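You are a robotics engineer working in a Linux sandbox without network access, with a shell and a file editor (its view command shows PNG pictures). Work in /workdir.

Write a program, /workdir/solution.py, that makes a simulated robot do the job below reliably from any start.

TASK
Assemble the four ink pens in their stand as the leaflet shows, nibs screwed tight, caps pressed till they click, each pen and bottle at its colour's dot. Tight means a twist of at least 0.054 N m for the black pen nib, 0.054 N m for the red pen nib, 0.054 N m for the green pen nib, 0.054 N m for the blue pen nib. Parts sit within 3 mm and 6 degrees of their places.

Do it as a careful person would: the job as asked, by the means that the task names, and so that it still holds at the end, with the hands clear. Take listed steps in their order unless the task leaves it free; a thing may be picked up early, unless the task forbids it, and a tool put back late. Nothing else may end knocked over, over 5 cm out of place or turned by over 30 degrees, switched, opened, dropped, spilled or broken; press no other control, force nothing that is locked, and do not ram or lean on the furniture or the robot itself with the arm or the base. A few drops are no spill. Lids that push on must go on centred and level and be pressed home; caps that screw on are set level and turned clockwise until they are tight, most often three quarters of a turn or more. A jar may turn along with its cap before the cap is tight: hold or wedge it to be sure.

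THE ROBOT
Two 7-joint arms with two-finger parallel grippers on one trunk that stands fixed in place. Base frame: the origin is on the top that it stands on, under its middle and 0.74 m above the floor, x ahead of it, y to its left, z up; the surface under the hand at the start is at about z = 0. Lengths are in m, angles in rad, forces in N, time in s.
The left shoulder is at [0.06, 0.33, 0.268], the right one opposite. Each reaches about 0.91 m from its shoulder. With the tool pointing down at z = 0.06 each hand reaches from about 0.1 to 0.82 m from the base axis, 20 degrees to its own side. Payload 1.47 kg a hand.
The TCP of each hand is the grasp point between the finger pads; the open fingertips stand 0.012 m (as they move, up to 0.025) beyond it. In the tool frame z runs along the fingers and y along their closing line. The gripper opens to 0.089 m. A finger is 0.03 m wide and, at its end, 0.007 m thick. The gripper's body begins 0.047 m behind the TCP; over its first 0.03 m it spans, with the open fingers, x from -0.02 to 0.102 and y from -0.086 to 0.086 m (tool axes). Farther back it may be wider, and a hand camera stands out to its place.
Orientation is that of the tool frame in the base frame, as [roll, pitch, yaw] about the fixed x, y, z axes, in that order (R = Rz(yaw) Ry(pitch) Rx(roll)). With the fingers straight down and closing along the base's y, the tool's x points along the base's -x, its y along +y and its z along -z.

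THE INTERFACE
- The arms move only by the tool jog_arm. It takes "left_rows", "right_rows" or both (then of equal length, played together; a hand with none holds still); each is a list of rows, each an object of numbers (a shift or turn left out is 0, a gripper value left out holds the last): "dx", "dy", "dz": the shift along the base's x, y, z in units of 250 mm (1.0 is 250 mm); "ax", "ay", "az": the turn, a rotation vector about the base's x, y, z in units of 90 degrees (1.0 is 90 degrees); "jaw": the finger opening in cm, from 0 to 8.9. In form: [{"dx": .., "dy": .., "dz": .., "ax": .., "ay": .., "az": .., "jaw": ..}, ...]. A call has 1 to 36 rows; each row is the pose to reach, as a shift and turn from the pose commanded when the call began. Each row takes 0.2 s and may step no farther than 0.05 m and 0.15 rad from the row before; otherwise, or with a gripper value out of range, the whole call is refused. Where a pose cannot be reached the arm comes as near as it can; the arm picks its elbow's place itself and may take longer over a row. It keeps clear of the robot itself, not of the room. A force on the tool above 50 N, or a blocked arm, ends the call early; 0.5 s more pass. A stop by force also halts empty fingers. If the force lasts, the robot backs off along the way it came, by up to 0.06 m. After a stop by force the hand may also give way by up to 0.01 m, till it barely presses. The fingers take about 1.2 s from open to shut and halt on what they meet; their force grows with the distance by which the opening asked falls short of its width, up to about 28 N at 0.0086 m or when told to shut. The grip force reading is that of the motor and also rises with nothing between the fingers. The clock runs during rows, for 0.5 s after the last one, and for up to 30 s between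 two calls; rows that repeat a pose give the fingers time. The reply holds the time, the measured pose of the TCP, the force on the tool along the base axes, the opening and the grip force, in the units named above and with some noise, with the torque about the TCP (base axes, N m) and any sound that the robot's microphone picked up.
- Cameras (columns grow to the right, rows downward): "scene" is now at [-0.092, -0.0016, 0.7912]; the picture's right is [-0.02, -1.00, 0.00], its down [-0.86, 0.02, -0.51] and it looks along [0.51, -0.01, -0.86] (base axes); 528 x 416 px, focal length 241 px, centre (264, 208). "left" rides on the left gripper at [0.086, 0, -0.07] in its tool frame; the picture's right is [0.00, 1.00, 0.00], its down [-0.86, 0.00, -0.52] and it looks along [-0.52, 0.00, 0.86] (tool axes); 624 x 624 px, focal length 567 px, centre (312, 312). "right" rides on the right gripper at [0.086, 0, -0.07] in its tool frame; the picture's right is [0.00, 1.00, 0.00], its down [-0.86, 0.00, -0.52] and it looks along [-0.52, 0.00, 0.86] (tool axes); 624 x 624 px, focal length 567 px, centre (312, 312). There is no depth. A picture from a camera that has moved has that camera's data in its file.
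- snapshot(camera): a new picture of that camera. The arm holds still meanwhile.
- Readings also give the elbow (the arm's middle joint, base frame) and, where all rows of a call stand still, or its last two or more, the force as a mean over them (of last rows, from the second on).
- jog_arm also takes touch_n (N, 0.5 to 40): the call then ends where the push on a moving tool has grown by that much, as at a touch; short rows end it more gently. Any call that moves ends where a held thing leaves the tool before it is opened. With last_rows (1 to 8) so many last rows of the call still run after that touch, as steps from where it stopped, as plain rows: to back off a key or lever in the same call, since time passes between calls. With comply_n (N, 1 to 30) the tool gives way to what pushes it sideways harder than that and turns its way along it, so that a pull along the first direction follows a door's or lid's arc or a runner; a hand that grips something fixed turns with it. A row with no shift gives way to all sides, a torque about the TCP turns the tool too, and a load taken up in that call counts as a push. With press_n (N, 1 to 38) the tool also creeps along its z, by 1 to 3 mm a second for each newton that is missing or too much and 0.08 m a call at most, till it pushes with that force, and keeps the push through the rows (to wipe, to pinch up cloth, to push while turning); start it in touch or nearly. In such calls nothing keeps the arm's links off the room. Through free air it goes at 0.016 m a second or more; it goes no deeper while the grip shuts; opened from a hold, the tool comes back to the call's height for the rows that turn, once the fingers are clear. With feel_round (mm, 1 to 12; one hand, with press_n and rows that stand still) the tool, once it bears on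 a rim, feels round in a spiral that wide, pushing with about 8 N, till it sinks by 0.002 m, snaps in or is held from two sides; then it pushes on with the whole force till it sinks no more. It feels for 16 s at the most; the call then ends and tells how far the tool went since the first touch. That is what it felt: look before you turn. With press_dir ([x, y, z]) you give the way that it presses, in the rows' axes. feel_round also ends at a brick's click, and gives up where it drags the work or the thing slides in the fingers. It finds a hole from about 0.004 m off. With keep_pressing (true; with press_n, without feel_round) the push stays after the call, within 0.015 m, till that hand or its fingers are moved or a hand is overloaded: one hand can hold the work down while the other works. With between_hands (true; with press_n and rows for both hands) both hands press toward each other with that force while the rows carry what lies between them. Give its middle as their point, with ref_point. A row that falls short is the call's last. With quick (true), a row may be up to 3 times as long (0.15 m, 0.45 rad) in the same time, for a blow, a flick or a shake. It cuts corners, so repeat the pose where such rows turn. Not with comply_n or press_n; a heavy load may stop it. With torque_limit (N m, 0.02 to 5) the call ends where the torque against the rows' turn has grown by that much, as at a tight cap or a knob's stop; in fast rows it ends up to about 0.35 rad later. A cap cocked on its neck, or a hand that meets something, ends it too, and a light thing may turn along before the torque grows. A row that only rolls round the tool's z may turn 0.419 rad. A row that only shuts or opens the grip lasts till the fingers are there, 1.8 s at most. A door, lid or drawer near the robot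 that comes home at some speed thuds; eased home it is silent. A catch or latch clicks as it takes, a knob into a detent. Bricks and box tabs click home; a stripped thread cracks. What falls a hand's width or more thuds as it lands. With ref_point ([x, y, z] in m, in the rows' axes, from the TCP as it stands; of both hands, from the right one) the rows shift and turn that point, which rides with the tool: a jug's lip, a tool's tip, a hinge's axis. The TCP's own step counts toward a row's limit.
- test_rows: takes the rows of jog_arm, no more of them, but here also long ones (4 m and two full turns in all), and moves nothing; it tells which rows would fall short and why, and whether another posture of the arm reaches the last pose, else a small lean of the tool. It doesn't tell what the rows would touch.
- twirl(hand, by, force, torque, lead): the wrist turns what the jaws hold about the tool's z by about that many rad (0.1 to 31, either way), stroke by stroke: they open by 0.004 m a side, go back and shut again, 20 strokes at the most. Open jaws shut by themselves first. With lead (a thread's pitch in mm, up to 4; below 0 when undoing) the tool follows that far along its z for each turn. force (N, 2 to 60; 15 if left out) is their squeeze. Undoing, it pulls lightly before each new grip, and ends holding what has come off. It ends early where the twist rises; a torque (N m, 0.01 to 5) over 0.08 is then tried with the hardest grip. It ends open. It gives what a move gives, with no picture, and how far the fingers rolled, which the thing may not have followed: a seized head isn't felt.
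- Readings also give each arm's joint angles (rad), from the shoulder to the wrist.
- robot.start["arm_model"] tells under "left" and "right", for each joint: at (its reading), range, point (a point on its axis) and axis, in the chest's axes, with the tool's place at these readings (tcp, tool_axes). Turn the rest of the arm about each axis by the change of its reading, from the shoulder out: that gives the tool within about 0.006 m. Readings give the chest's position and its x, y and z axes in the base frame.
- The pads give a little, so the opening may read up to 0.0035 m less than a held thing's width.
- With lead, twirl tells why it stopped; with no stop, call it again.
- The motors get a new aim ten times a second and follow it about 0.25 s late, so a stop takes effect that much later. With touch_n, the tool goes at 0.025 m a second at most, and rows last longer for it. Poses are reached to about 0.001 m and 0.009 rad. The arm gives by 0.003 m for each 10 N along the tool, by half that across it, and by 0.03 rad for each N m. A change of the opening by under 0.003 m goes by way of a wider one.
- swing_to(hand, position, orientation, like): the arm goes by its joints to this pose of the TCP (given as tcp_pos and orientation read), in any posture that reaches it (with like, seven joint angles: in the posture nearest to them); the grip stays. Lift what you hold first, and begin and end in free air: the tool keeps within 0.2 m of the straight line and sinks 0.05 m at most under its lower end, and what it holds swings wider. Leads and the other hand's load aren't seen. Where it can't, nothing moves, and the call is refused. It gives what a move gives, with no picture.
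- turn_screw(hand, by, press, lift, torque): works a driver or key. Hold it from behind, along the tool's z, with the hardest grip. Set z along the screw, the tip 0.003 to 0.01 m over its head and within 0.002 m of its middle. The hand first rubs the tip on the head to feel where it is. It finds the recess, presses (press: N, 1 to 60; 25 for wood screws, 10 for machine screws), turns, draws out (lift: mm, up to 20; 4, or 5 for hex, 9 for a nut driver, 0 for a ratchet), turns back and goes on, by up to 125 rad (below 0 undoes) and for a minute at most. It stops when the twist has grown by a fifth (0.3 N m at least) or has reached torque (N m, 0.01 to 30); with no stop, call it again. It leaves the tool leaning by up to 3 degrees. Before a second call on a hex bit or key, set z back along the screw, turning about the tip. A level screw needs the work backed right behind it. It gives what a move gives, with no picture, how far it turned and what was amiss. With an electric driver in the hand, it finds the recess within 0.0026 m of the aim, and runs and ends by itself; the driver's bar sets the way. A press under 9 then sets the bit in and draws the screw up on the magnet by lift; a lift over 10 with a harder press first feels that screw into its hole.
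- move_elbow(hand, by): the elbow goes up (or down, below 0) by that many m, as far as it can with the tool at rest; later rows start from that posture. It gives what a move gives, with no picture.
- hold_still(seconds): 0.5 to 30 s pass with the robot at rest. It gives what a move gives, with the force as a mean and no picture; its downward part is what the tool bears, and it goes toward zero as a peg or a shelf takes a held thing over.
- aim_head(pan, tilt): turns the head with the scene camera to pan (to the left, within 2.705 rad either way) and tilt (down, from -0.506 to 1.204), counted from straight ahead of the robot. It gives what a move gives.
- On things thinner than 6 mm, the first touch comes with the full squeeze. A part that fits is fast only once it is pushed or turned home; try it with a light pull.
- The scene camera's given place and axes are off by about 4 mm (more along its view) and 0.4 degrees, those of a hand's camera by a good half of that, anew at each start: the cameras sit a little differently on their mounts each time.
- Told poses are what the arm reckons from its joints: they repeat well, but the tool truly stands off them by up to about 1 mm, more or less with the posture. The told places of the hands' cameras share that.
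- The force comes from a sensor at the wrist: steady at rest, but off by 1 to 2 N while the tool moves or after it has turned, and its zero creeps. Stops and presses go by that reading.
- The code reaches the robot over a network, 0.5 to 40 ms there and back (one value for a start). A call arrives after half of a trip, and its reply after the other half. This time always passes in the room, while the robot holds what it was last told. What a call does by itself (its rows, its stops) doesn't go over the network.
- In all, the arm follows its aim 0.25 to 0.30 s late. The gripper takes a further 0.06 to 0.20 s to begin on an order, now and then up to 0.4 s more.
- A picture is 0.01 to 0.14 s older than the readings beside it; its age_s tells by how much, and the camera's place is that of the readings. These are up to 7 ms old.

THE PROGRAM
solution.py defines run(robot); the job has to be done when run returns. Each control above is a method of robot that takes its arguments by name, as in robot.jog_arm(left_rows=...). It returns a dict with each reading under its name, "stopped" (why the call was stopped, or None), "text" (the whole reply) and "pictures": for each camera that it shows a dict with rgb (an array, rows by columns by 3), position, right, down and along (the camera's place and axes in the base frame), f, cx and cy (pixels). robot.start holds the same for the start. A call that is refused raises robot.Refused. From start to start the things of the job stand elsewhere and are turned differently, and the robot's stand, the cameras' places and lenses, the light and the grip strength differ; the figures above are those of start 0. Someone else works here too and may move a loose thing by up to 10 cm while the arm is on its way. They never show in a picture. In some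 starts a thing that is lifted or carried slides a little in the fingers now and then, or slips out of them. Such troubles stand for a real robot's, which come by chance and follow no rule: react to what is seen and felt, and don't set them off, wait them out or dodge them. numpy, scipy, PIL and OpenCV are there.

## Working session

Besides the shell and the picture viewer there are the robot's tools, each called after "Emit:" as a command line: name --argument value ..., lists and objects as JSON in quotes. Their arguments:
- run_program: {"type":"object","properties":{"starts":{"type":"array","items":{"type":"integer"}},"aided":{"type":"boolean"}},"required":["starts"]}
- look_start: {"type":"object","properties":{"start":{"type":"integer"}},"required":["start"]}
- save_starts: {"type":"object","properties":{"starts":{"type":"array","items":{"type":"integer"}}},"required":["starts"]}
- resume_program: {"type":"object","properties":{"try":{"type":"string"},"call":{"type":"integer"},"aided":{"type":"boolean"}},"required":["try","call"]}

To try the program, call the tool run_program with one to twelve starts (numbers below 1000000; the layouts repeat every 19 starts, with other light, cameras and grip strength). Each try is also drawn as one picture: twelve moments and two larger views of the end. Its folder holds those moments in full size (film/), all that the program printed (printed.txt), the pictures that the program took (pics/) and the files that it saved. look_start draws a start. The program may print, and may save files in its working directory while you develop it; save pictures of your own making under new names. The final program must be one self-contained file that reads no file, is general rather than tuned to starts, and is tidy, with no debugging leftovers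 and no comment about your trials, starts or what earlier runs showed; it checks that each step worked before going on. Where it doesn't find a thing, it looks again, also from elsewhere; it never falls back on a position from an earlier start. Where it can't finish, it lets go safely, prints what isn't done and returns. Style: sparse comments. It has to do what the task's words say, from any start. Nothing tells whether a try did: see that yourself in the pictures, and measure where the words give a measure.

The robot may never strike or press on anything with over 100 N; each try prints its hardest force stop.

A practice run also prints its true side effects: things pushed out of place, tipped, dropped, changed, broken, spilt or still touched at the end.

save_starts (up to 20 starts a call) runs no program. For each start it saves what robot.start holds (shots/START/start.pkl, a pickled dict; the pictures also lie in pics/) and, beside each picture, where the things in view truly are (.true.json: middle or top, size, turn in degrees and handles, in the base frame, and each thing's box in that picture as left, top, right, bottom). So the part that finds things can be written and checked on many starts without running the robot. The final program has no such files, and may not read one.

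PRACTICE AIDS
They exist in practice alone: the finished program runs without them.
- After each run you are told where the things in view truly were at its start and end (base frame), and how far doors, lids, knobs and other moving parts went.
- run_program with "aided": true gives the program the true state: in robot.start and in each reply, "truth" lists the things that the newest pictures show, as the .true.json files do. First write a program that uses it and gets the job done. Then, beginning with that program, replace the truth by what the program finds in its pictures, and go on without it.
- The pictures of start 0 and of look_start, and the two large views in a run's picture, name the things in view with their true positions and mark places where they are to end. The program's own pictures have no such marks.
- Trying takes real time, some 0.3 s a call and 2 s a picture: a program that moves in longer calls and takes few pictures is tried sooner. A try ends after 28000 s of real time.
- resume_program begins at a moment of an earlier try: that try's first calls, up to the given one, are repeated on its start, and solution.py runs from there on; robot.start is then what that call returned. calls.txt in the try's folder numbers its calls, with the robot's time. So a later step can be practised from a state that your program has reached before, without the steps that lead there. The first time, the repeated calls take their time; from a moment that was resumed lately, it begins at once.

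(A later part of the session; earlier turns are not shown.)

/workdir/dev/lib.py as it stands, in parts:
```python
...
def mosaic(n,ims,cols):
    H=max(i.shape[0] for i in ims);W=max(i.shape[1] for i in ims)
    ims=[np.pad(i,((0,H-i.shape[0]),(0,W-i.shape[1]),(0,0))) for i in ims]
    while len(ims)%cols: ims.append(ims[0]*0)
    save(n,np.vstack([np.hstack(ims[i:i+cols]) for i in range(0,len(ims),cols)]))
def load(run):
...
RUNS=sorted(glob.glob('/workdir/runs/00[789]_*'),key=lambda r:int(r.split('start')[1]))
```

```bash
cd /workdir/dev; cat src/00_head.py src/10_shapes.py src/20_picture.py
```

```text
"""Assemble four ink pens and stow two bottles in their stand, in the leaflet's order."""
import itertools
from dataclasses import dataclass, replace

import cv2
import numpy as np
from scipy.ndimage import gaussian_filter1d, maximum_filter1d
from scipy.spatial.transform import Rotation

MM = 0.001
PI = np.pi
UP = np.array([0.0, 0.0, 1.0])
DOWN = np.diag([-1.0, 1.0, -1.0])
INKS = ("black", "red", "green", "blue")

STAND_TOP = 28 * MM
PEN_HOLES = np.array([78, 26, -26, -78]) * MM
WELLS = np.array([136, -136]) * MM
DOT_ROW = -30 * MM
RACK_TOP = 26 * MM
RACK_FLOOR = 6 * MM
BOARD_TOP = 12 * MM
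HOLDER_HALF = np.array([50, 100]) * MM
HOLDER_GRID = np.array([(x, y, 0) for x in (-26, 26) for y in (-78, -26, 26, 78)]) * MM

CAMERA_AT = np.array([0.086, 0.0, -0.07])
CAMERA_LEAN = 0.5436


# ---------------------------------------------------------------- geometry

def unit(v):
    return v / np.maximum(np.linalg.norm(v, axis=-1, keepdims=True), 1e-12)


def norm(v):
    return float(np.linalg.norm(v))


def turn(vector):
    return cv2.Rodrigues(np.asarray(vector, float))[0]


def turn_vector(matrix):
    return Rotation.from_matrix(matrix).as_rotvec()


def yawed(angle):
    return turn(UP * angle)


def heading(angle):
    return np.array([np.cos(angle), np.sin(angle), 0.0])


def bearing(v):
    return float(np.arctan2(v[1], v[0]))


def wrap(angle, period=2 * PI):
    return (angle + period / 2) % period - period / 2


def swing(a, b):
    """The shortest rotation vector that takes direction a to direction b."""
    axis = np.cross(a, b)
    return unit(axis) * np.arctan2(norm(axis), a @ b)


def circle(radius, z=0.0, count=48):
    angles = np.arange(count) * 2 * PI / count
    return np.stack([radius * np.cos(angles), radius * np.sin(angles), np.full(count, z)], 1)


@dataclass(frozen=True, eq=False)
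class Pose:
    p: np.ndarray
    R: np.ndarray

    def __matmul__(self, other):
        return Pose(self.p + self.R @ other.p, self.R @ other.R)

    def __call__(self, points):
        return np.asarray(points, float) @ self.R.T + self.p

    def inverse(self):
        return Pose(-self.R.T @ self.p, self.R.T)

    def shifted(self, by):
        return Pose(self.p + by, self.R)

    def turned(self, vector, about):
        R = turn(vector)
        return Pose(about + R @ (self.p - about), R @ self.R)

    @property
    def axis(self):
        return self.R[:, 2]

    @property
    def yaw(self):
        return bearing(self.R[:, 0])


def level(x, y, z, yaw=0.0):
    return Pose(np.array([x, y, z], float), yawed(yaw))


# ---------------------------------------------------------------- shapes

class Shape:
    """A part as a stack of convex pieces: (paint, [(height, radius), ...], corners), in mm."""

    def __init__(self, width, *pieces):
        self.width = width * MM
        self.paints = [paint for paint, _, _ in pieces]
        self.corners = [np.vstack([circle(r * MM, z * MM, n) for z, r in rings]) for _, rings, n in pieces]
        self.spans = [(rings[0][0] * MM, rings[-1][0] * MM) for _, rings, _ in pieces]
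        self.profile = np.array([ring for _, rings, _ in pieces if len(rings) > 1 for ring in rings]) * MM
        self.length, self.radius = self.profile.max(0)

    def hulls(self, picture, pose):
        """Each piece's paint and outline (on the part and in the picture), the nearest first."""
        eye = pose.inverse()(picture.pose.p)[2]
        order = np.argsort([max(low - eye, eye - high) for low, high in self.spans])
        found = []
        for i in order:
            pixels = picture.project(pose(self.corners[i]))
            ring = cv2.convexHull(pixels.astype(np.float32), returnPoints=False)[:, 0]
            found.append((self.paints[i], self.corners[i][ring], pixels[ring]))
        return found

    def edges(self, picture, pose):
        """Points of the part on its visible edges, with their outward normals in the picture."""
        points, normals, nearer = [], [], []
        for _, corners, pixels in self.hulls(picture, pose):
            sides = np.roll(pixels, -1, 0) - pixels
            lengths = np.linalg.norm(sides, axis=1)
            outward = unit(sides)[:, ::-1] * [1, -1]
            ends = np.cumsum(lengths)
            count = int(np.clip(ends[-1] / 4, 6, 90))
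            along = (np.arange(count) + 0.5) * ends[-1] / count
            side = np.searchsorted(ends, along)
            share = (1 - (ends[side] - along) / np.maximum(lengths[side], 1e-9))[:, None]
            spots = corners[side] * (1 - share) + np.roll(corners, -1, 0)[side] * share
            at = picture.project(pose(spots))
            shown = np.ones(count, bool)
            for other, out in nearer:
                shown &= ((at[:, None] - other) * out).sum(-1).max(1) > 0.4
            nearer.append((pixels, outward))
            points.append(spots[shown])
            normals.append(outward[side][shown])
        return np.vstack(points), np.vstack(normals)


class FlatShape:
    """Edges drawn on a plane, given as closed polygons."""

    def __init__(self, polygons, spacing):
        points, tangents = [], []
        for polygon in polygons:
            for a, b in zip(polygon, np.roll(polygon, -1, 0)):
                count = int(np.clip(round(norm(b - a) / spacing), 1, 24))
                for share in np.arange(1, count + 1) / (count + 1):
                    points.append(a + share * (b - a))
                    tangents.append(unit(b - a))
        self.points, self.tangents = np.array(points), np.array(tangents)

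    def edges(self, picture, pose):
        step = picture.project(pose(self.points + 1e-4 * self.tangents)) - picture.project(pose(self.points))
        return self.points, unit(step)[:, ::-1] * [1, -1]


def rectangle(x0, x1, y0, y1):
    return np.array([[x0, y0, 0], [x1, y0, 0], [x1, y1, 0], [x0, y1, 0]], float)


SHAPES = {
    "barrel": Shape(17, ("ink", [(0, 8.1), (2, 9.81), (80, 9.81)], 6), ("ink", [(80.01, 9.81)], 6),
                    ("metal", [(80.02, 5.4), (84, 5.4)], 32), ("bore", [(84.01, 4.65)], 32)),
    "cartridge": Shape(8.5, ("ink", [(0, 2.6), (3, 4.25), (64, 4.25)], 24),
                       ("white", [(64, 4.25), (74.5, 4.25), (76, 3.2)], 24)),
    "nib": Shape(15, ("ink", [(0, 7.5), (22, 7.5), (32.5, 2.9)], 32), ("metal", [(32.5, 2.9), (37, 1.3)], 16),
                 ("metal", [(37, 0.5), (42, 0.5)], 6)),
    "cap": Shape(19.6, ("ink", [(0, 9.8), (1.5, 9.8)], 32), ("metal", [(1.5, 9.9), (6.5, 9.9)], 32),
                 ("ink", [(6.5, 9.8), (47, 9.8), (48, 9.2)], 32)),
    "bottle": Shape(22, ("ink", [(0, 15), (2, 17), (42, 17), (50, 10)], 40),
                    ("black", [(50, 11), (63, 11), (64, 10.4)], 32)),
}

STAND_OUTLINE = rectangle(-42, 30, -168, 168) * MM
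STAND_HOLES = ([circle(10.39 * MM, 0, 6) + [0, y, 0] for y in PEN_HOLES]
               + [circle(17.85 * MM, 0, 32) + [0, y, 0] for y in WELLS])
STAND_DOTS = [circle(8.0 * MM, 0.45 * MM, 20) + [DOT_ROW, y, 0] for y in PEN_HOLES]
STAND = FlatShape([STAND_OUTLINE] + STAND_HOLES + STAND_DOTS, 3.4 * MM)
HOLDER_OUTLINE = rectangle(-HOLDER_HALF[0], HOLDER_HALF[0], -HOLDER_HALF[1], HOLDER_HALF[1])
HOLDER = FlatShape([HOLDER_OUTLINE], 5 * MM)


@dataclass(frozen=True, eq=False)
class Part:
    """A part whose pose has its origin at the foot and its z along the part."""
    kind: str
    colour: str
    pose: Pose

    @property
    def shape(self):
        return SHAPES[self.kind]

    @property
    def key(self):
        return self.kind, self.colour

    @property
    def upright(self):
        return self.pose.axis[2] > 0.95

    @property
    def middle(self):
        return self.at(self.shape.length / 2)

    def at(self, height):
        return self.pose.p + self.pose.axis * height

    def placed(self, pose):
        return replace(self, pose=pose)


def fingertip(opening):
    """How far the fingertips stand beyond the TCP."""
    return float(np.interp(opening / MM, [0, 12, 25, 40, 60, 75, 89], [23.7, 24.5, 24.5, 23.5, 20.5, 17, 12])) * MM


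def finger_boxes(opening):
    """Boxes round both fingers and their links, as (low, high) corners in the tool's frame."""
    half, tip = opening / 2 / MM, fingertip(opening) / MM
    one = [((-15.7, half, tip - 41), (15.7, half + 7, tip)),
           ((-9, half + 7, tip - 41), (9, half + 14, tip - 5)),
           ((-15, half + 2, -48), (15, half + 19, tip - 39)),
           ((-8, half + 19, -48), (8, half + 34, tip - 47)),
           ((-8, half + 34, -80), (8, min(half + 50, 86), tip - 57))]
    other = [((a[0], -b[1], a[2]), (b[0], -a[1], b[2])) for a, b in one]
    return np.array(one + other) * MM


BODY_BOXES = np.array([((-27, -51, -85), (27, 51, -46)), ((-38, -51, -170), (38, 51, -85)),
                       ((68, -16, -99), (104, 16, -63)), ((30, -8, -126), (80, 8, -84)),
                       ((-57, -19, -120), (-28, 19, -77))]) * MM


def box_corners(box):
    return np.array(list(itertools.product(*np.transpose(box))))


# ---------------------------------------------------------------- pictures

def ramp(value, zero, one):
    return np.clip((value - zero) / (one - zero), 0, 1)


def fill(canvas, pixels, value):
    cv2.fillConvexPoly(canvas, np.round(np.clip(pixels, -9000, 9000) * 16).astype(np.int32), value, shift=4)


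def sample(image, pixels, outside=0.0):
    pixels = np.asarray(pixels, np.float32)
    flat = pixels.reshape(-1, pixels.shape[-2], 2)
    values = cv2.remap(image, flat, None, cv2.INTER_LINEAR, borderMode=cv2.BORDER_CONSTANT,
                       borderValue=(outside,) * 3)
    return values.reshape(pixels.shape[:-1] + image.shape[2:])


class Picture:
    """A camera's picture with its pose (x right, y down, z along the view)."""

    def __init__(self, data, arm=None):
        axes = np.array([data["right"], data["down"], data["along"]], float).T
        self.told = Pose(np.array(data["position"], float), Rotation.from_matrix(axes).as_matrix())
        self.focal = data["f"]
        self.centre = np.array([data["cx"], data["cy"]]) - 0.5
        self.image = cv2.GaussianBlur(np.asarray(data["rgb"], np.float32), (0, 0), 0.8)
        self.pose = self.told
        self.white = np.ones(3)
        self.clear = np.ones(self.image.shape[:2], np.float32)
        self.paints = None
        if arm:
            self.tool, self.opening = arm.told, arm.opening
            self.correct(arm)

    def correct(self, arm):
        """Applies the arm's calibration and masks its fingers."""
        self.pose = (self.told @ arm.mount).shifted(arm.offset)
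        self.white, self.paints = arm.white, None
        self.clear[:] = 1
        tool = self.tool.shifted(arm.offset)
        for box in finger_boxes(self.opening):
            pixels = self.project(tool(box_corners(box))).astype(np.float32)
            fill(self.clear, cv2.convexHull(pixels)[:, 0], 0)
        margin = 9 if arm.calibrated else 41
        self.clear = cv2.erode(self.clear, np.ones((margin, margin), np.uint8))

    def project(self, points):
        seen = (np.asarray(points) - self.pose.p) @ self.pose.R
        return self.centre + self.focal * seen[..., :2] / np.maximum(seen[..., 2:], 0.01)

    def on_plane(self, pixels, z):
        flat = (np.asarray(pixels, float) - self.centre) / self.focal
        rays = np.concatenate([flat, np.ones(flat.shape[:-1] + (1,))], -1) @ self.pose.R.T
        return self.pose.p + rays * (z - self.pose.p[2]) / np.minimum(rays[..., 2:], -0.02)

    def shows(self, points):
        return sample(self.clear, self.project(np.atleast_2d(points))) > 0.99

    def scale(self, point):
        """Pixels to the metre at this point."""
        return self.focal / max((point - self.pose.p) @ self.pose.axis, 0.01)

    def paint(self, name):
        """How much each pixel looks like this paint, from 0 to 1."""
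        if self.paints is None:
            self.paints = paint_maps(self.image / self.white.astype(np.float32), self.clear > 0)
        return self.paints[name]


def edge_profiles(picture, pixels, normals, reach):
    """The edge strength along each normal, in half pixels from -reach to reach."""
    steps = np.arange(-reach - 1, reach + 1.01, 0.5)
    across = pixels[:, None] + steps[:, None] * normals[:, None]
    sideways = normals[:, None, ::-1] * [1, -1]
    colours = sum(sample(picture.image, across + k * sideways) for k in (-1.2, 0, 1.2)) / 3
    slope = np.linalg.norm(colours[:, 4:] - colours[:, :-4], axis=-1)
    brightness = gaussian_filter1d(colours.mean(-1), 24, axis=1)[:, 2:-2]
    clear = sample(picture.clear, across) > 0.99
    return slope / (brightness + 30) * (clear[:, 4:] & clear[:, :-4])


def nearest_peaks(profiles, reach, expected, spread):
    """For each profile the place (pixels) and the weight of the likeliest edge near the expected one."""
    a, b, c = profiles[:, :-2], profiles[:, 1:-1], profiles[:, 2:]
    places = np.arange(1, profiles.shape[1] - 1) / 2 - reach + 0.25 * (a - c) / np.minimum(a - 2 * b + c, -1e-6)
    weights = ramp(b, 0.03, 0.16) * ((b >= a) & (b > c) & (a > 0) & (c > 0))
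    weights *= b / np.maximum(maximum_filter1d(b, 13, axis=1), 1e-6)
    best = (weights * np.exp(-0.5 * np.minimum(((places - expected[:, None]) / spread) ** 2, 50))).argmax(1)
    rows = np.arange(len(best))
    return np.where(weights[rows, best] > 0, places[rows, best], expected), weights[rows, best]


def fit_edges(shape, pictures, place, spread, reaches=(14, 5, 3), hide=(), noise=1.5):
    """Fits place(x, picture), a pose of the shape, to the pictures' edges.

    x starts at zero and is expected within `spread`. Returns x and the share of the edges that was found.
    """
    spread = np.asarray(spread, float)
    x = np.zeros(len(spread))
    random = np.random.default_rng(0)
    support = 0.0
    for reach in reaches:
        slopes, profiles = [], []
        for picture in pictures:
            pose = place(x * spread, picture)
            points, normals = shape.edges(picture, pose)
            shown = picture.shows(pose(points)) & ~hidden(picture, pose(points), hide)
            if shown.sum() < 6:
                continue
            points, normals = points[shown], normals[shown]
            pixels = picture.project(pose(points))
            moved = [picture.project(place((x + step) * spread, picture)(points)) for step in 1e-3 * np.eye(len(x))]
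            slopes.append(((np.array(moved) - pixels) * normals).sum(-1).T / 1e-3)
            profiles.append(edge_profiles(picture, pixels, normals, reach))
        if not slopes:
            return x * spread, 0.0
        slopes, profiles = np.vstack(slopes), np.vstack(profiles)
        step = coarse_step(slopes, profiles, reach, x, random) if reach > 6 else np.zeros(len(x))
        for width in (2.0, 1.5, 1.0, 0.7, 0.7):
            found, weights = nearest_peaks(profiles, reach, slopes @ step, 1.5 * width)
            trust = weights / (1 + ((found - slopes @ step) / width) ** 2) ** 2 / noise ** 2
            weighted = slopes.T * trust
            step = np.linalg.solve(weighted @ slopes + np.eye(len(x)), weighted @ found - x)
        x = x + step
        support = float(np.mean(ramp(weights, 0, 0.4) * (np.abs(found - slopes @ step) < 1.5)))
    return x * spread, support


def coarse_step(slopes, profiles, reach, x, random):
    """A random search, narrowing by rounds, for the step that puts most edge points on edges."""
    strength = ramp(profiles, 0.03, 0.25) * profiles / np.maximum(maximum_filter1d(profiles, 13, axis=1), 1e-6)
    rows = np.arange(len(slopes))
    sizes, ways = np.linalg.eigh(slopes.T @ slopes / len(slopes))
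    steps = np.zeros((1, len(x)))
    for scatter, blur in ((reach / 2, reach / 3), (reach / 4, reach / 5), (reach / 8, 2.0), (0.7, 1.2)):
        smooth = np.pad(gaussian_filter1d(strength, blur, axis=1), ((0, 0), (1, 1)))
        widths = np.minimum(scatter / np.sqrt(len(x) * np.maximum(sizes, 1e-9)), 2.4 * scatter / reach)
        tries = steps[random.integers(len(steps), size=150 * len(x))]
        steps = np.vstack([steps, tries + random.normal(size=tries.shape) * widths @ ways.T])
        columns = np.clip(np.round(2 * (steps @ slopes.T + reach)) + 1, 0, smooth.shape[1] - 1).astype(int)
        merit = smooth[rows, columns].mean(1) - 0.003 * ((steps + x) ** 2).sum(1)
        steps = steps[np.argsort(-merit)[:12]]
    return steps[0]


def hidden(picture, points, parts):
    """Which points lie behind one of these parts."""
    behind = np.zeros(len(points), bool)
    rays = points - picture.pose.p
    ranges = np.linalg.norm(rays, axis=1)
    for part in parts:
        heights = np.linspace(0.08, 0.92, 9) * part.shape.length
        radii = np.interp(heights, *part.shape.profile.T) + 1.5 * MM
        centres = part.pose.p + np.outer(heights, part.pose.axis) - picture.pose.p
        along = unit(rays) @ centres.T
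        aside = (centres ** 2).sum(1) - along ** 2
        behind |= ((aside < radii ** 2) & (along < ranges[:, None])).any(1)
    return behind
```

```bash
cd /workdir/dev; cat src/30_find.py src/40_arm.py src/50_plan.py; cat x_collect.py lib.py
```

```text
# ---------------------------------------------------------------- finding things

CELL = 2 * MM
TABLE_CELLS = np.stack(np.meshgrid(np.arange(-0.05, 0.8, CELL), np.arange(-0.8, 0.8, CELL), [0.0],
                                   indexing="ij"), -1)[:, :, 0]


def top_view(pictures, values, z):
    """The pictures' values as they lie on the plane at height z, and where any picture shows it."""
    total, count = 0, 0
    for picture, value in zip(pictures, values):
        pixels = picture.project(TABLE_CELLS + z * UP)
        shown = sample(picture.clear, pixels) > 0.99
        total, count = total + sample(value, pixels) * shown, count + shown
    return (total / np.maximum(count, 1)).astype(np.float32), count > 0


def best_match(view, shown, layers, yaws, z):
    """Where a pattern of (polygon, weight) layers correlates best with a top view."""
    left, top, width, height = cv2.boundingRect(shown.astype(np.uint8))
    view = (view * shown)[top:top + height, left:left + width]
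    half = int(max(np.linalg.norm(polygon, axis=1).max() for polygon, _ in layers) / CELL) + 2
    best = (0.0, None)
    for yaw in yaws if view.size else ():
        pattern = np.zeros((2 * half + 1, 2 * half + 1), np.float32)
        for polygon, weight in layers:
            fill(pattern, (polygon @ yawed(yaw).T)[:, 1::-1] / CELL + half, weight)
        scores = cv2.filter2D(view, -1, pattern / pattern[pattern > 0].sum(), borderType=cv2.BORDER_CONSTANT)
        _, score, _, (column, row) = cv2.minMaxLoc(scores)
        if score > best[0]:
            best = (score, level(*TABLE_CELLS[top + row, left + column, :2], z, yaw))
    return best


def nudged(pose, x):
    """The pose shifted by x[:3] and turned by x[3] about the vertical."""
    return pose.turned(UP * x[3], pose.p).shifted(x[:3])


def find_stand(picture):
    pale = np.log(picture.image.min(-1) + 10)
    view, shown = top_view([picture], [pale], STAND_TOP)
    view = np.clip(view - np.median(pale[picture.clear > 0]), -0.25, 0.45) - 0.1
    layers = ([(rectangle(-52, 40, -178, 178) * MM, -1.5), (STAND_OUTLINE, 1)]
              + [(spot, -2) for spot in STAND_HOLES + STAND_DOTS])
    _, guess = best_match(view, shown, layers, np.radians(np.arange(-180, 180, 3)), STAND_TOP)
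    if guess is None:
        return None
    x, support = fit_edges(STAND, [picture], lambda x, _: nudged(guess, x), [0.004, 0.004, 0.004, 0.03], (10, 4, 3))
    return nudged(guess, x) if support > 0.7 and picture.shows(guess(STAND.points)).mean() > 0.5 else None


def calibrate(pictures, stand):
    """The error of a hand camera's mount and the stand's pose, from views of the stand."""
    def mount(x):
        return Pose(x[4:7], turn(x[7:10]))

    def place(x, picture):
        return picture.pose @ (picture.told @ mount(x)).inverse() @ nudged(stand, x)

    spread = [0.004, 0.004, 0.001, 0.01] + [0.002] * 3 + [0.004] * 3
    x, support = fit_edges(STAND, pictures, place, spread, (24, 12, 5, 3), noise=5)
    return mount(x), nudged(stand, x), support


def white_balance(pictures, stand):
    spots = stand([[x, y, 0] for x in (-0.03, -0.01, 0.015) for y in (-0.104, -0.052, 0, 0.052, 0.104)])
    colours = np.vstack([sample(p.image, p.project(spots))[p.shows(spots)] for p in pictures])
    return np.median(colours / colours.mean(1, keepdims=True), 0)


# ---------------------------------------------------------------- arms

class Trouble(Exception):
    """A step went wrong; the job looks again and retries."""


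class Link:
    """The robot's controls together with its newest readings."""

    def __init__(self, robot):
        self.robot = robot
        self.readings = dict(robot.start)

    def call(self, control, **arguments):
        try:
            reply = getattr(self.robot, control)(**arguments)
        except self.robot.Refused as refusal:
            raise Trouble(f"{control} was refused: {refusal}") from refusal
        self.readings.update(reply)
        return reply


class Chain:
    """An arm's kinematics."""

    def __init__(self, model, chest):
        self.at = np.array(model["at"])
        self.limits = np.array(model["range"])
        self.points = chest(model["point"])
        self.axes = unit(np.array(model["axis"]) @ chest.R.T)
        self.tool = chest @ Pose(np.array(model["tcp"]), Rotation.from_matrix(np.transpose(model["tool_axes"])).as_matrix())
        self.shoulder = self.points[0]

    def forward(self, joints):
        R, p = np.eye(3), np.zeros(3)
        points, axes = [], []
        for point, axis, angle in zip(self.points, self.axes, joints - self.at):
            points.append(R @ point + p)
            axes.append(R @ axis)
            R = R @ turn(axis * angle)
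            p = points[-1] - R @ point
        return Pose(p, R) @ self.tool, np.array(points), np.array(axes)

    def solve(self, goal, joints):
        """Joint angles near the given ones, leaning to a raised elbow; None if the goal is out of reach."""
        for round_ in range(12):
            tool, points, axes = self.forward(joints)
            error = np.r_[goal.p - tool.p, 0.3 * cv2.Rodrigues(goal.R @ tool.R.T)[0][:, 0]]
            if round_ and norm(error) < 1.5 * MM:
                return joints
            slopes = np.vstack([np.cross(axes, tool.p - points).T, 0.3 * axes.T])
            drift = np.zeros(7)
            drift[2] = -np.clip(0.5 * joints[2], -0.2, 0.2) if round_ == 0 else 0
            step = drift + slopes.T @ np.linalg.solve(slopes @ slopes.T + 2e-4 * np.eye(6), error - slopes @ drift)
            joints = joints + step / max(1, norm(step) / 0.5)
        return None

    def room(self, joints):
        """Each joint's distance from its nearer limit."""
        return np.minimum(joints - self.limits[:, 0], self.limits[:, 1] - joints)


def tool_pose(position, yaw, lean=(0, 0, 0)):
    """The tool pointing down with its camera facing along yaw, then leant by a level rotation vector."""
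    return Pose(np.asarray(position, float), turn(lean) @ yawed(yaw) @ DOWN)


def yaw_and_lean(pose):
    lean = swing(-UP, pose.axis)
    return bearing(-(turn(-lean) @ pose.R)[:, 0]), lean


def view_pose(target, yaw, slant, distance):
    """The tool's pose at which its camera faces the target, at this slant from the vertical."""
    tool = tool_pose(np.zeros(3), yaw, np.cross(heading(yaw), UP) * (slant - CAMERA_LEAN))
    sight = heading(yaw) * np.sin(slant) - UP * np.cos(slant)
    return tool.shifted(target - sight * distance - tool(CAMERA_AT))


def straight(start, goal, step=0.04, angle=0.13):
    """Poses along a straight move. The last step is short, as the arm lands truest after a short one."""
    shift, rotation = goal.p - start.p, turn_vector(goal.R @ start.R.T)
    count = max(1, int(np.ceil(max(norm(shift) / step, norm(rotation) / angle) - 1e-6)))
    shares = list(np.arange(1, count + 1) / count)
    last = 1 / max(norm(shift) / (3 * MM), norm(rotation) / 0.03, 1e-6)
    if last < 0.55 / count:
        shares.insert(-1, 1 - last)
    return [Pose(start.p + s * shift, turn(s * rotation) @ start.R) for s in shares]


class Arm:
    """One arm. Its poses are in the frame that both arms share after calibration."""

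    def __init__(self, link, side):
        self.link, self.side = link, side
        chest = Pose(np.array(link.readings["chest position"]), np.array(link.readings["chest axes"]).T)
        self.chain = Chain(link.readings["arm_model"][side], chest)
        self.mount = Pose(np.zeros(3), np.eye(3))
        self.offset = np.zeros(3)
        self.white = np.ones(3)
        self.calibrated = False
        self.commanded, self.arrivals = self.told, 1
        self.held = None

    def read(self, name):
        return np.array(self.link.readings[f"{self.side}_{name}"], float)

    @property
    def told(self):
        return Pose(self.read("tcp_pos"), Rotation.from_euler("xyz", self.read("orientation")).as_matrix())

    @property
    def pose(self):
        return self.told.shifted(self.offset)

    @property
    def aim(self):
        return self.commanded.shifted(self.offset)

    @property
    def joints(self):
        return self.read("joint angles")

    @property
    def opening(self):
        return float(self.read("opening"))

    def rows(self, poses, jaw=None):
        rows = []
        for pose in poses:
            values = np.r_[(pose.p - self.aim.p) / 0.25, turn_vector(pose.R @ self.aim.R.T) / (PI / 2)]
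            rows.append(dict(zip(("dx", "dy", "dz", "ax", "ay", "az"), values.tolist())))
            if jaw is not None:
                rows[-1]["jaw"] = round(float(jaw) * 100, 3)
        return {f"{self.side}_rows": rows}

    def follow(self, poses, jaw=None, **options):
        """Plays the poses as rows and keeps track of the pose that is then commanded."""
        for first in range(0, len(poses), 36):
            batch = poses[first:first + 36]
            way = [self.aim] + batch
            reply = self.link.call("jog_arm", **self.rows(batch, jaw), **options)
            if "press_n" in options or "comply_n" in options:
                self.forget_aim()
            elif reply["stopped"]:
                self.commanded = self.nearest_on(way).shifted(-self.offset)
            else:
                self.commanded = batch[-1].shifted(-self.offset)
            self.refine_aim(moved=norm(way[0].p - way[-1].p) > 2 * MM and not options)
            if reply["stopped"]:
                break
        return reply

    def nearest_on(self, way):
        fine = [pose for a, b in zip(way, way[1:]) for pose in straight(a, b, 0.4 * MM, 0.004)]
        here = self.pose
        return min(fine, key=lambda pose: norm(pose.p - here.p) + 0.05 * norm(pose.R - here.R))

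    def forget_aim(self):
        self.commanded, self.arrivals = self.told, 1

    def refine_aim(self, moved):
        shift, rotation = self.told.p - self.commanded.p, turn_vector(self.told.R @ self.commanded.R.T)
        if norm(self.read("ft_force")) > 3.5:
            return
        if norm(shift) > 3 * MM or norm(rotation) > 0.03:
            self.forget_aim()
        elif moved:
            self.arrivals += 1
            gain = max(1 / self.arrivals, 0.1)
            self.commanded = Pose(self.commanded.p + gain * shift, turn(gain * rotation) @ self.commanded.R)

    def move(self, goal, step=0.04, **options):
        return self.follow(straight(self.aim, goal, step), **options)

    def set_jaw(self, opening):
        return self.follow([self.aim], jaw=opening)

    def look(self):
        return Picture(self.link.call("snapshot", camera=self.side)["pictures"][self.side], self)


# ---------------------------------------------------------------- keeping clear

def block_points(outline, top, spacing=5 * MM):
    (x0, y0, _), (x1, y1, _) = outline.min(0), outline.max(0)
    xs, ys = (np.linspace(a, b, int((b - a) / spacing) + 2) for a, b in ((x0, x1), (y0, y1)))
    return np.array([(x, y, -depth) for x in xs for y in ys
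                     for depth in (np.arange(0, top, spacing) if x in (x0, x1) or y in (y0, y1) else [0])])


def skin_points(shape):
    heights = np.linspace(0, shape.length, int(shape.length / (5 * MM)) + 2)
    return np.vstack([circle(np.interp(z, *shape.profile.T), z, 12) for z in heights])


LEAFLET_FACE = np.array([[0, -0.21, 0.002], [0.139, -0.21, 0.265], [0.139, 0.21, 0.265], [0, 0.21, 0.002]])
SKINS = {kind: skin_points(shape) for kind, shape in SHAPES.items()}
SKINS["stand"] = np.vstack([block_points(STAND_OUTLINE, STAND_TOP)]
                           + [block_points(rectangle(-18, 6, y, y + 22) * MM, MM) - UP * 0.02 for y in (-190, 168)])
SKINS["rack"] = block_points(HOLDER_OUTLINE, RACK_TOP)
SKINS["board"] = np.vstack([block_points(HOLDER_OUTLINE, BOARD_TOP)]
                           + [circle(r * MM, z * MM, 8) + peg for peg in HOLDER_GRID for r, z in ((6, 5), (6, 10), (2, 10))])
SKINS["leaflet"] = np.array([(x, y, z) for y in np.linspace(-0.21, 0.21, 29) for share in np.linspace(0, 1, 20)
                             for x, z in ((0.139 * share, 0.265 * share), (0.193 - 0.1 * share, 0.18 * share))])


def box_gap(points, boxes):
    """The least distance from the points to the boxes."""
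    if not len(points):
        return np.inf
    beyond = np.maximum(boxes[:, None, 0] - points, points - boxes[:, None, 1])
    return float((np.linalg.norm(np.maximum(beyond, 0), axis=-1) + np.minimum(beyond.max(-1), 0)).min())


def clearance(tool, boxes, obstacles, within=0.03):
    """How far boxes that ride with the tool stay from the obstacles, up to `within`."""
    local = tool.inverse()(obstacles)
    near = ((local > boxes[:, 0].min(0) - within) & (local < boxes[:, 1].max(0) + within)).all(1)
    return min(within, box_gap(local[near], boxes))


def lowest(tool, boxes):
    return float(tool.p[2] + np.minimum(boxes[:, 0] * tool.R[2], boxes[:, 1] * tool.R[2]).sum(1).min())


def link_balls(chain, joints):
    """Centres of balls that cover the wrist and the forearm."""
    tool, points, _ = chain.forward(joints)
    bend = tool.p - tool.axis * ((tool.p - points[5]) @ tool.axis)
    corners = [points[6], bend, points[5], points[3]]
    return np.vstack([np.linspace(a, b, n) for a, b, n in zip(corners, corners[1:], (3, 3, 8))])


def link_clearance(chain, joints, obstacles, radius=0.06):
    balls = link_balls(chain, joints)
    near = obstacles[obstacles[:, 2] > balls[:, 2].min() - radius - 0.04]
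    apart = np.linalg.norm(balls[:, None] - near, axis=-1).min() if len(near) else np.inf
    return min(apart, balls[:, 2].min()) - radius


def sweep(arm, start, goal, laps):
    """Poses from start to goal, curving round the shoulder; laps adds whole turns of the wrist."""
    shoulder = arm.chain.shoulder * [1, 1, 0]
    ends = []
    for pose in (start, goal):
        yaw, lean = yaw_and_lean(pose)
        ends.append(np.r_[norm((pose.p - shoulder)[:2]), bearing(pose.p - shoulder), pose.p[2], yaw, lean])
    change = ends[1] - ends[0]
    change[3] = wrap(change[3]) + 2 * PI * laps
    length = norm([change[0], change[1] * max(ends[0][0], ends[1][0]), change[2]])
    count = max(1, int(np.ceil(max(length / 0.04, (abs(change[3]) + norm(change[4:])) / 0.14))))
    steps = ends[0] + np.outer(np.arange(1, count + 1) / count, change)
    return [tool_pose(shoulder + s[0] * heading(s[1]) + s[2] * UP, s[3], s[4:]) for s in steps]


def postures(chain, joints, poses):
    """The joint angles at each of the poses in turn, or None."""
    found = []
    for pose in poses:
        joints = chain.solve(pose, joints)
        if joints is None:
            return None
        found.append(joints)
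    return np.array(found)


def strain(chain, joints):
    """A cost for postures near the joints' limits."""
    return float((ramp(chain.room(joints), np.array([0.5, 0.4, 0.5, 0.25, 0.5, 0.4, 1.0]), -0.1) ** 2).sum())


def route(arm, goal, obstacles, jaw):
    """Poses that go up, across and down to the goal, as low as is safe; None if there is no way."""
    start, chain = arm.aim, arm.chain
    boxes = np.vstack([finger_boxes(jaw), BODY_BOXES])
    if arm.held:
        skin = arm.held.pose(SKINS[arm.held.kind])
        boxes = np.vstack([boxes, [[skin.min(0), skin.max(0)]]])
    least = np.minimum(chain.room(arm.joints) - 0.05, [0.03] * 6 + [-0.3])
    ways = []
    for laps in sorted((-1, 0, 1), key=lambda n: len(sweep(arm, start, goal, n)))[:2]:
        flat = [start] + sweep(arm, start, goal, laps)
        for height in np.arange(min(start.p[2], goal.p[2]), 0.5, 0.015):
            over = [pose.shifted(UP * max(0, height - pose.p[2])) for pose in flat]
            if any(lowest(pose, boxes) < 0.015 or clearance(pose, boxes, obstacles) < 0.016 for pose in over):
                continue
            angles = postures(chain, arm.joints, over + [goal])
            if angles is None or (chain.room(angles[-1]) < [0.03] * 6 + [-0.3]).any():
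                break
            if (chain.room(angles)[:, :6] < least[:6]).any():
                continue
            if min(link_clearance(chain, joints, obstacles) for joints in angles[1:]) > 0.01:
                rising = straight(start, over[0]) if height > start.p[2] + MM else []
                poses = rising + over[1:-1] + (over[-1:] + straight(over[-1], goal) if height > goal.p[2] + 4 * MM
                                               else straight(over[-2], goal))
                ways.append((strain(chain, angles[-1]) + 0.01 * len(poses), poses))
                break
    return min(ways, key=lambda way: way[0])[1] if ways else None


import pickle, time
def run(robot):
    link=Link(robot); arms={s:Arm(link,s) for s in('left','right')}
    log=open('log.txt','w'); D={'pics':[],'truth':{}}
    def pr(*a): print(*a,file=log,flush=True)
    obst=np.array([(x,y,0.09) for x in np.arange(0.1,0.5,0.02) for y in np.arange(0.15,0.5,0.02)])
    def go(arm,goal,jaw=0.089):
        t=time.process_time();ps=route(arm,goal,obst,jaw);t=time.process_time()-t
        if ps is None: pr('no route',arm.side,goal.p,yaw_and_lean(goal)); return False
        r=arm.follow(ps,jaw=jaw)
        pr(arm.side,np.round(goal.p,3),np.round((arm.pose.p-goal.p)*1000,1),len(ps),r['stopped'],arm.joints,arm.read('elbow'),round(t,2),r['t'])
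        return True
    def look(arm,tag):
        r=link.call('snapshot',camera=arm.side if arm else 'scene')
        d=r['pictures'][arm.side if arm else 'scene']
        for t in r.get('truth',[]): D['truth'][t['name']]=t
        D['pics'].append(dict(tag=tag,side=arm.side if arm else 'scene',data=d,p=arm and arm.told.p,R=arm and arm.told.R,opening=arm and arm.opening,truth=r.get('truth')))
        return Picture(d,arm)
    L,R=arms['left'],arms['right']
    park={L:tool_pose([0.33,0.42,0.33],1.57),R:tool_pose([0.33,-0.42,0.33],-1.57)}
    go(R,park[R]); go(L,park[L]); look(None,'scene')
    go(L,view_pose(np.array([0.31,-0.02,0.03]),0.0,0.2,0.46))
    stand=find_stand(look(L,'wide')); pr('stand',stand and (stand.p,stand.yaw))
    try:
      if stand:
        stand=level(*stand.p[:2],STAND_TOP,stand.yaw)
        for arm,sg in((L,1),(R,-1)):
            az=bearing(stand.p-arm.chain.shoulder);P=[]
            for rel,sl,d in((1.0,0.85,0.23),(1.2,0.15,0.24),(2.7,0.54,0.2),(4.1,0.3,0.3),(4.2,0.62,0.2)):
                if go(arm,view_pose(stand([-0.01,0,0]),az+sg*rel,sl,d)): P.append(look(arm,'cal'))
            arm.mount,own,sup=calibrate(P,stand)
            if arm is L: stand=level(*own.p[:2],STAND_TOP,own.yaw)
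            arm.offset=stand.p-own.p; arm.calibrated=True
            for p in P: p.correct(arm)
            arm.white=white_balance(P,stand)
            pr('cal',arm.side,np.round(arm.mount.p*1000,2),np.round(turn_vector(arm.mount.R)*1000,1),np.round(arm.offset*1000,2),round(own.yaw,4),round(sup,2),arm.white)
            D[arm.side]=dict(mp=arm.mount.p,mR=arm.mount.R,offset=arm.offset,white=arm.white)
            if arm is L:
                go(L,view_pose(stand([0.12,-0.03,0]),stand.yaw+0.5,0.5,0.36)); look(L,'bottles')
                c=stand([0,0.31,0])
                go(L,view_pose(c,1.57,0.25,0.42)); look(L,'rack')
                go(L,view_pose(c,1.57,0.8,0.30)); look(L,'rack')
            else:
                c=stand([0.03,-0.33,-0.02])
                for dx,yaw,sl,d in((0,-1.57,0.15,0.46),(0.09,-0.9,0.54,0.32),(-0.09,-2.2,0.54,0.32),(0.0,-1.57,0.6,0.34)):
                    if go(R,view_pose(c+[dx,0,0],yaw,sl,d)): look(R,'loose')
            go(arm,park[arm])
        D['stand']=(stand.p,stand.R)
    finally:
        pickle.dump(D,open('data.pkl','wb'))
import glob,pickle,json,types,sys,time
for _f in sorted(glob.glob('/workdir/dev/src/[0-9]*.py')): exec(compile(open(_f).read(),_f,'exec'))
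np.set_printoptions(precision=2,suppress=True,linewidth=200)
def save(n,im): cv2.imwrite(f'/workdir/pics/{n}.png',np.ascontiguousarray(np.clip(im,0,255).astype(np.uint8)[:,:,::-1]))
def overlay(pic,items,size=400,pad=20,gamma=0.7,centre=None):
    px=[pic.project(p(s.edges(pic,p)[0])) for s,p in items]
    a=np.vstack(px if centre is None else px[:centre]);c=(a.min(0)+a.max(0))/2;h=min(np.ptp(a,axis=0).max()/2+pad,330);k=size/2/h
    M=np.array([[-k,0,size/2+k*c[0]],[0,-k,size/2+k*c[1]]])
    im=cv2.warpAffine((255*(pic.image/255)**gamma*(0.75+0.25*pic.clear[...,None])).astype(np.uint8),M,(size,size),flags=cv2.INTER_CUBIC)
    for q in np.vstack(px):
        u=M@[*q,1]
        if abs(u).max()<5000: cv2.circle(im,tuple(np.round(u*16).astype(int)),10,(255,255,0),-1,cv2.LINE_AA,4)
    return im
def label(im,t):
    im=np.ascontiguousarray(np.clip(im,0,255).astype(np.uint8))
    for i,l in enumerate(t.split('\n')): cv2.putText(im,l,(2,12+13*i),0,0.42,(0,255,255),1)
    return im
def mosaic(n,ims,cols):
    H=max(i.shape[0] for i in ims);W=max(i.shape[1] for i in ims)
    ims=[np.pad(i,((0,H-i.shape[0]),(0,W-i.shape[1]),(0,0))) for i in ims]
    while len(ims)%cols: ims.append(ims[0]*0)
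    save(n,np.vstack([np.hstack(ims[i:i+cols]) for i in range(0,len(ims),cols)]))
def load(run):
    D=pickle.load(open(run+'/data.pkl','rb'));P=[]
    for e in D['pics']:
        if e['side']=='scene': p=Picture(e['data'])
        else:
            c=D[e['side']]
            p=Picture(e['data'],types.SimpleNamespace(mount=Pose(c['mp'],c['mR']),offset=c['offset'],white=c['white'],calibrated=True,opening=e['opening'],told=Pose(e['p'],e['R']),held=None))
        p.tag,p.side,p.truth=e['tag'],e['side'],e.get('truth');P.append(p)
    return P,D['truth'],Pose(*D['stand'])
RUNS=sorted(glob.glob('/workdir/runs/00[789]_*'),key=lambda r:int(r.split('start')[1]))
```

```bash
cd /workdir/dev; cat > v0.py <<'E'
from lib import *
P,T,st=load(RUNS[0])
print(RUNS)
print([(p.tag,p.side) for p in P])
for k,v in T.items(): print(k,{a:b for a,b in v.items() if a!='name'})
ims=[cv2.resize(p.image[::-1,::-1],(480,480),interpolation=cv2.INTER_AREA) for p in P if p.tag in('wide','bottles','rack','loose')]
mosaic('v0',ims,4)
E
python3 v0.py; cat t5.py | head -60
```

```text
['/workdir/runs/007_start0', '/workdir/runs/008_start1', '/workdir/runs/008_start5', '/workdir/runs/008_start6', '/workdir/runs/008_start7', '/workdir/runs/008_start8', '/workdir/runs/007_start9', '/workdir/runs/008_start10', '/workdir/runs/008_start11', '/workdir/runs/008_start13', '/workdir/runs/008_start14', '/workdir/runs/008_start15', '/workdir/runs/007_start17']
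[('scene', 'scene'), ('wide', 'left'), ('cal', 'left'), ('cal', 'left'), ('cal', 'left'), ('cal', 'left'), ('cal', 'left'), ('bottles', 'left'), ('rack', 'left'), ('rack', 'left'), ('cal', 'right'), ('cal', 'right'), ('cal', 'right'), ('cal', 'right'), ('cal', 'right'), ('loose', 'right'), ('loose', 'right'), ('loose', 'right'), ('loose', 'right')]
black pen barrel {'centre': [0.33, 0.325, 0.048], 'size': [0.017, 0.02, 0.084], 'yaw': -106.0, 'tilt': 0, 'foot_top_z': [0.006, 0.09]}
black ink cartridge {'centre': [0.266, 0.29, 0.044], 'size': [0.009, 0.009, 0.076], 'yaw': -106.0, 'tilt': 0, 'foot_top_z': [0.006, 0.082]}
red pen barrel {'centre': [0.38, 0.31, 0.048], 'size': [0.017, 0.02, 0.084], 'yaw': -106.0, 'tilt': 0, 'foot_top_z': [0.006, 0.09]}
red ink cartridge {'centre': [0.216, 0.305, 0.044], 'size': [0.009, 0.009, 0.076], 'yaw': -106.0, 'tilt': 0, 'foot_top_z': [0.006, 0.082]}
green pen barrel {'centre': [0.231, 0.354, 0.048], 'size': [0.017, 0.02, 0.084], 'yaw': -106.0, 'tilt': 0, 'foot_top_z': [0.006, 0.09]}
green ink cartridge {'centre': [0.366, 0.26, 0.044], 'size': [0.009, 0.009, 0.076], 'yaw': -106.0, 'tilt': 0, 'foot_top_z': [0.006, 0.082]}
blue pen barrel {'centre': [0.281, 0.34, 0.048], 'size': [0.017, 0.02, 0.084], 'yaw': -106.0, 'tilt': 0, 'foot_top_z': [0.006, 0.09]}
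blue ink cartridge {'centre': [0.316, 0.275, 0.044], 'size': [0.009, 0.009, 0.076], 'yaw': -106.0, 'tilt': 0, 'foot_top_z': [0.006, 0.082]}
sepia ink bottle {'centre': [0.355, -0.149, 0.032], 'size': [0.034, 0.034, 0.064], 'yaw': 148.0, 'tilt': 0, 'foot_top_z': [0.0, 0.064]}
pen cleaner bottle {'centre': [0.398, 0.048, 0.032], 'size': [0.034, 0.034, 0.064], 'yaw': 14.0, 'tilt': 0, 'foot_top_z': [0.0, 0.064]}
black pen nib {'centre': [0.505, -0.3, 0.033], 'size': [0.015, 0.015, 0.042], 'yaw': -33.0, 'tilt': 0, 'foot_top_z': [0.012, 0.054]}
black pen cap {'centre': [0.291, -0.314, 0.01], 'size': [0.02, 0.02, 0.048], 'yaw': 82.0, 'tilt': 90, 'foot_top_z': [-0.002, 0.021]}
red pen nib {'centre': [0.449, -0.266, 0.033], 'size': [0.015, 0.015, 0.042], 'yaw': -98.0, 'tilt': 0, 'foot_top_z': [0.012, 0.054]}
red pen cap {'centre': [0.414, -0.35, 0.024], 'size': [0.02, 0.02, 0.048], 'yaw': 29.0, 'tilt': 0, 'foot_top_z': [0.0, 0.048]}
green pen nib {'centre': [0.364, -0.288, 0.033], 'size': [0.015, 0.015, 0.042], 'yaw': -177.0, 'tilt': 0, 'foot_top_z': [0.012, 0.054]}
green pen cap {'centre': [0.344, -0.398, 0.024], 'size': [0.02, 0.02, 0.048], 'yaw': -158.0, 'tilt': 0, 'foot_top_z': [0.0, 0.048]}
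blue pen nib {'centre': [0.21, -0.224, 0.021], 'size': [0.015, 0.015, 0.042], 'yaw': 157.0, 'tilt': 0, 'foot_top_z': [0.0, 0.042]}
blue pen cap {'centre': [0.462, -0.358, 0.024], 'size': [0.02, 0.02, 0.048], 'yaw': 86.0, 'tilt': 0, 'foot_top_z': [0.0, 0.048]}
barrel holder {'centre': [0.298, 0.307, 0.013], 'size': [0.1, 0.2, 0.026], 'yaw': -106.0, 'tilt': 0, 'foot_top_z': [0.0, 0.026]}
leaflet {'centre': [0.587, 0.132, 0.133], 'size': [0.42, 0.193, 0.265], 'yaw': -100.0, 'tilt': 0, 'foot_top_z': [0.0, 0.265]}
from lib import *
x=np.load('cal0.npy')
def pic(tag,h):
    d,last=pickle.load(open(f'/workdir/runs/005_start0/{tag}_{h}.pkl','rb'))
    m=x[18:24] if h=='left' else x[24:30]
    off=np.array([.3061,.0197,.028])-(x[:3] if h=='left' else x[4:7])
    arm=types.SimpleNamespace(mount=Pose(m[:3],turn(m[3:])),offset=off,white=np.ones(3),calibrated=True,opening=last[h+'_opening'],told=Pose(np.array(last[h+'_tcp_pos']),Rotation.from_euler('xyz',last[h+'_orientation']).as_matrix()))
    p=Picture(d,arm);p.T=arm.told.shifted(off);return p
ims=[]
for t,k,h,p0 in(('barrel','barrel','left',level(.38,.31,.006,np.radians(-16))),('cart','cartridge','left',level(.366,.26,.006)),('nib','nib','right',level(.21,-.224,0)),('cap','cap','right',level(.344,-.398,0)),('bottle','bottle','right',level(.355,-.149,0))):
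    P=[pic(t+'_'+s,h) for s in('over','at','shut','held')];S=SHAPES[k]
    t0=time.time()
    for ps in([P[0]],[P[1]],P[:2]):
        d,s=fit_edges(S,ps,lambda d,_:p0.shifted(d),[.002,.002,.001]); print(t,len(ps),d*1000,round(s,2))
    p1=p0.shifted(d); g=P[2].T.inverse()@p1; print('  in hand',g.p*1000,time.time()-t0)
    ims+=[overlay(P[0],[(S,p1)]),overlay(P[1],[(S,p1)])]
    for q in P[2:]:
        f=lambda d,_:q.T@g.turned([0,d[3],0],np.array([0,0,.015])).shifted(d[:3])
        d,s=fit_edges(S,[q],f,[.002,.001,.002,.05]); print('  held',(q.T.inverse()@f(d,0)).p*1000,d*1000,round(s,2))
        ims.append(overlay(q,[(S,f(d,0))]))
mosaic('a',[ims[4*j+i] for i in (0,1,3) for j in range(5)],5)
```

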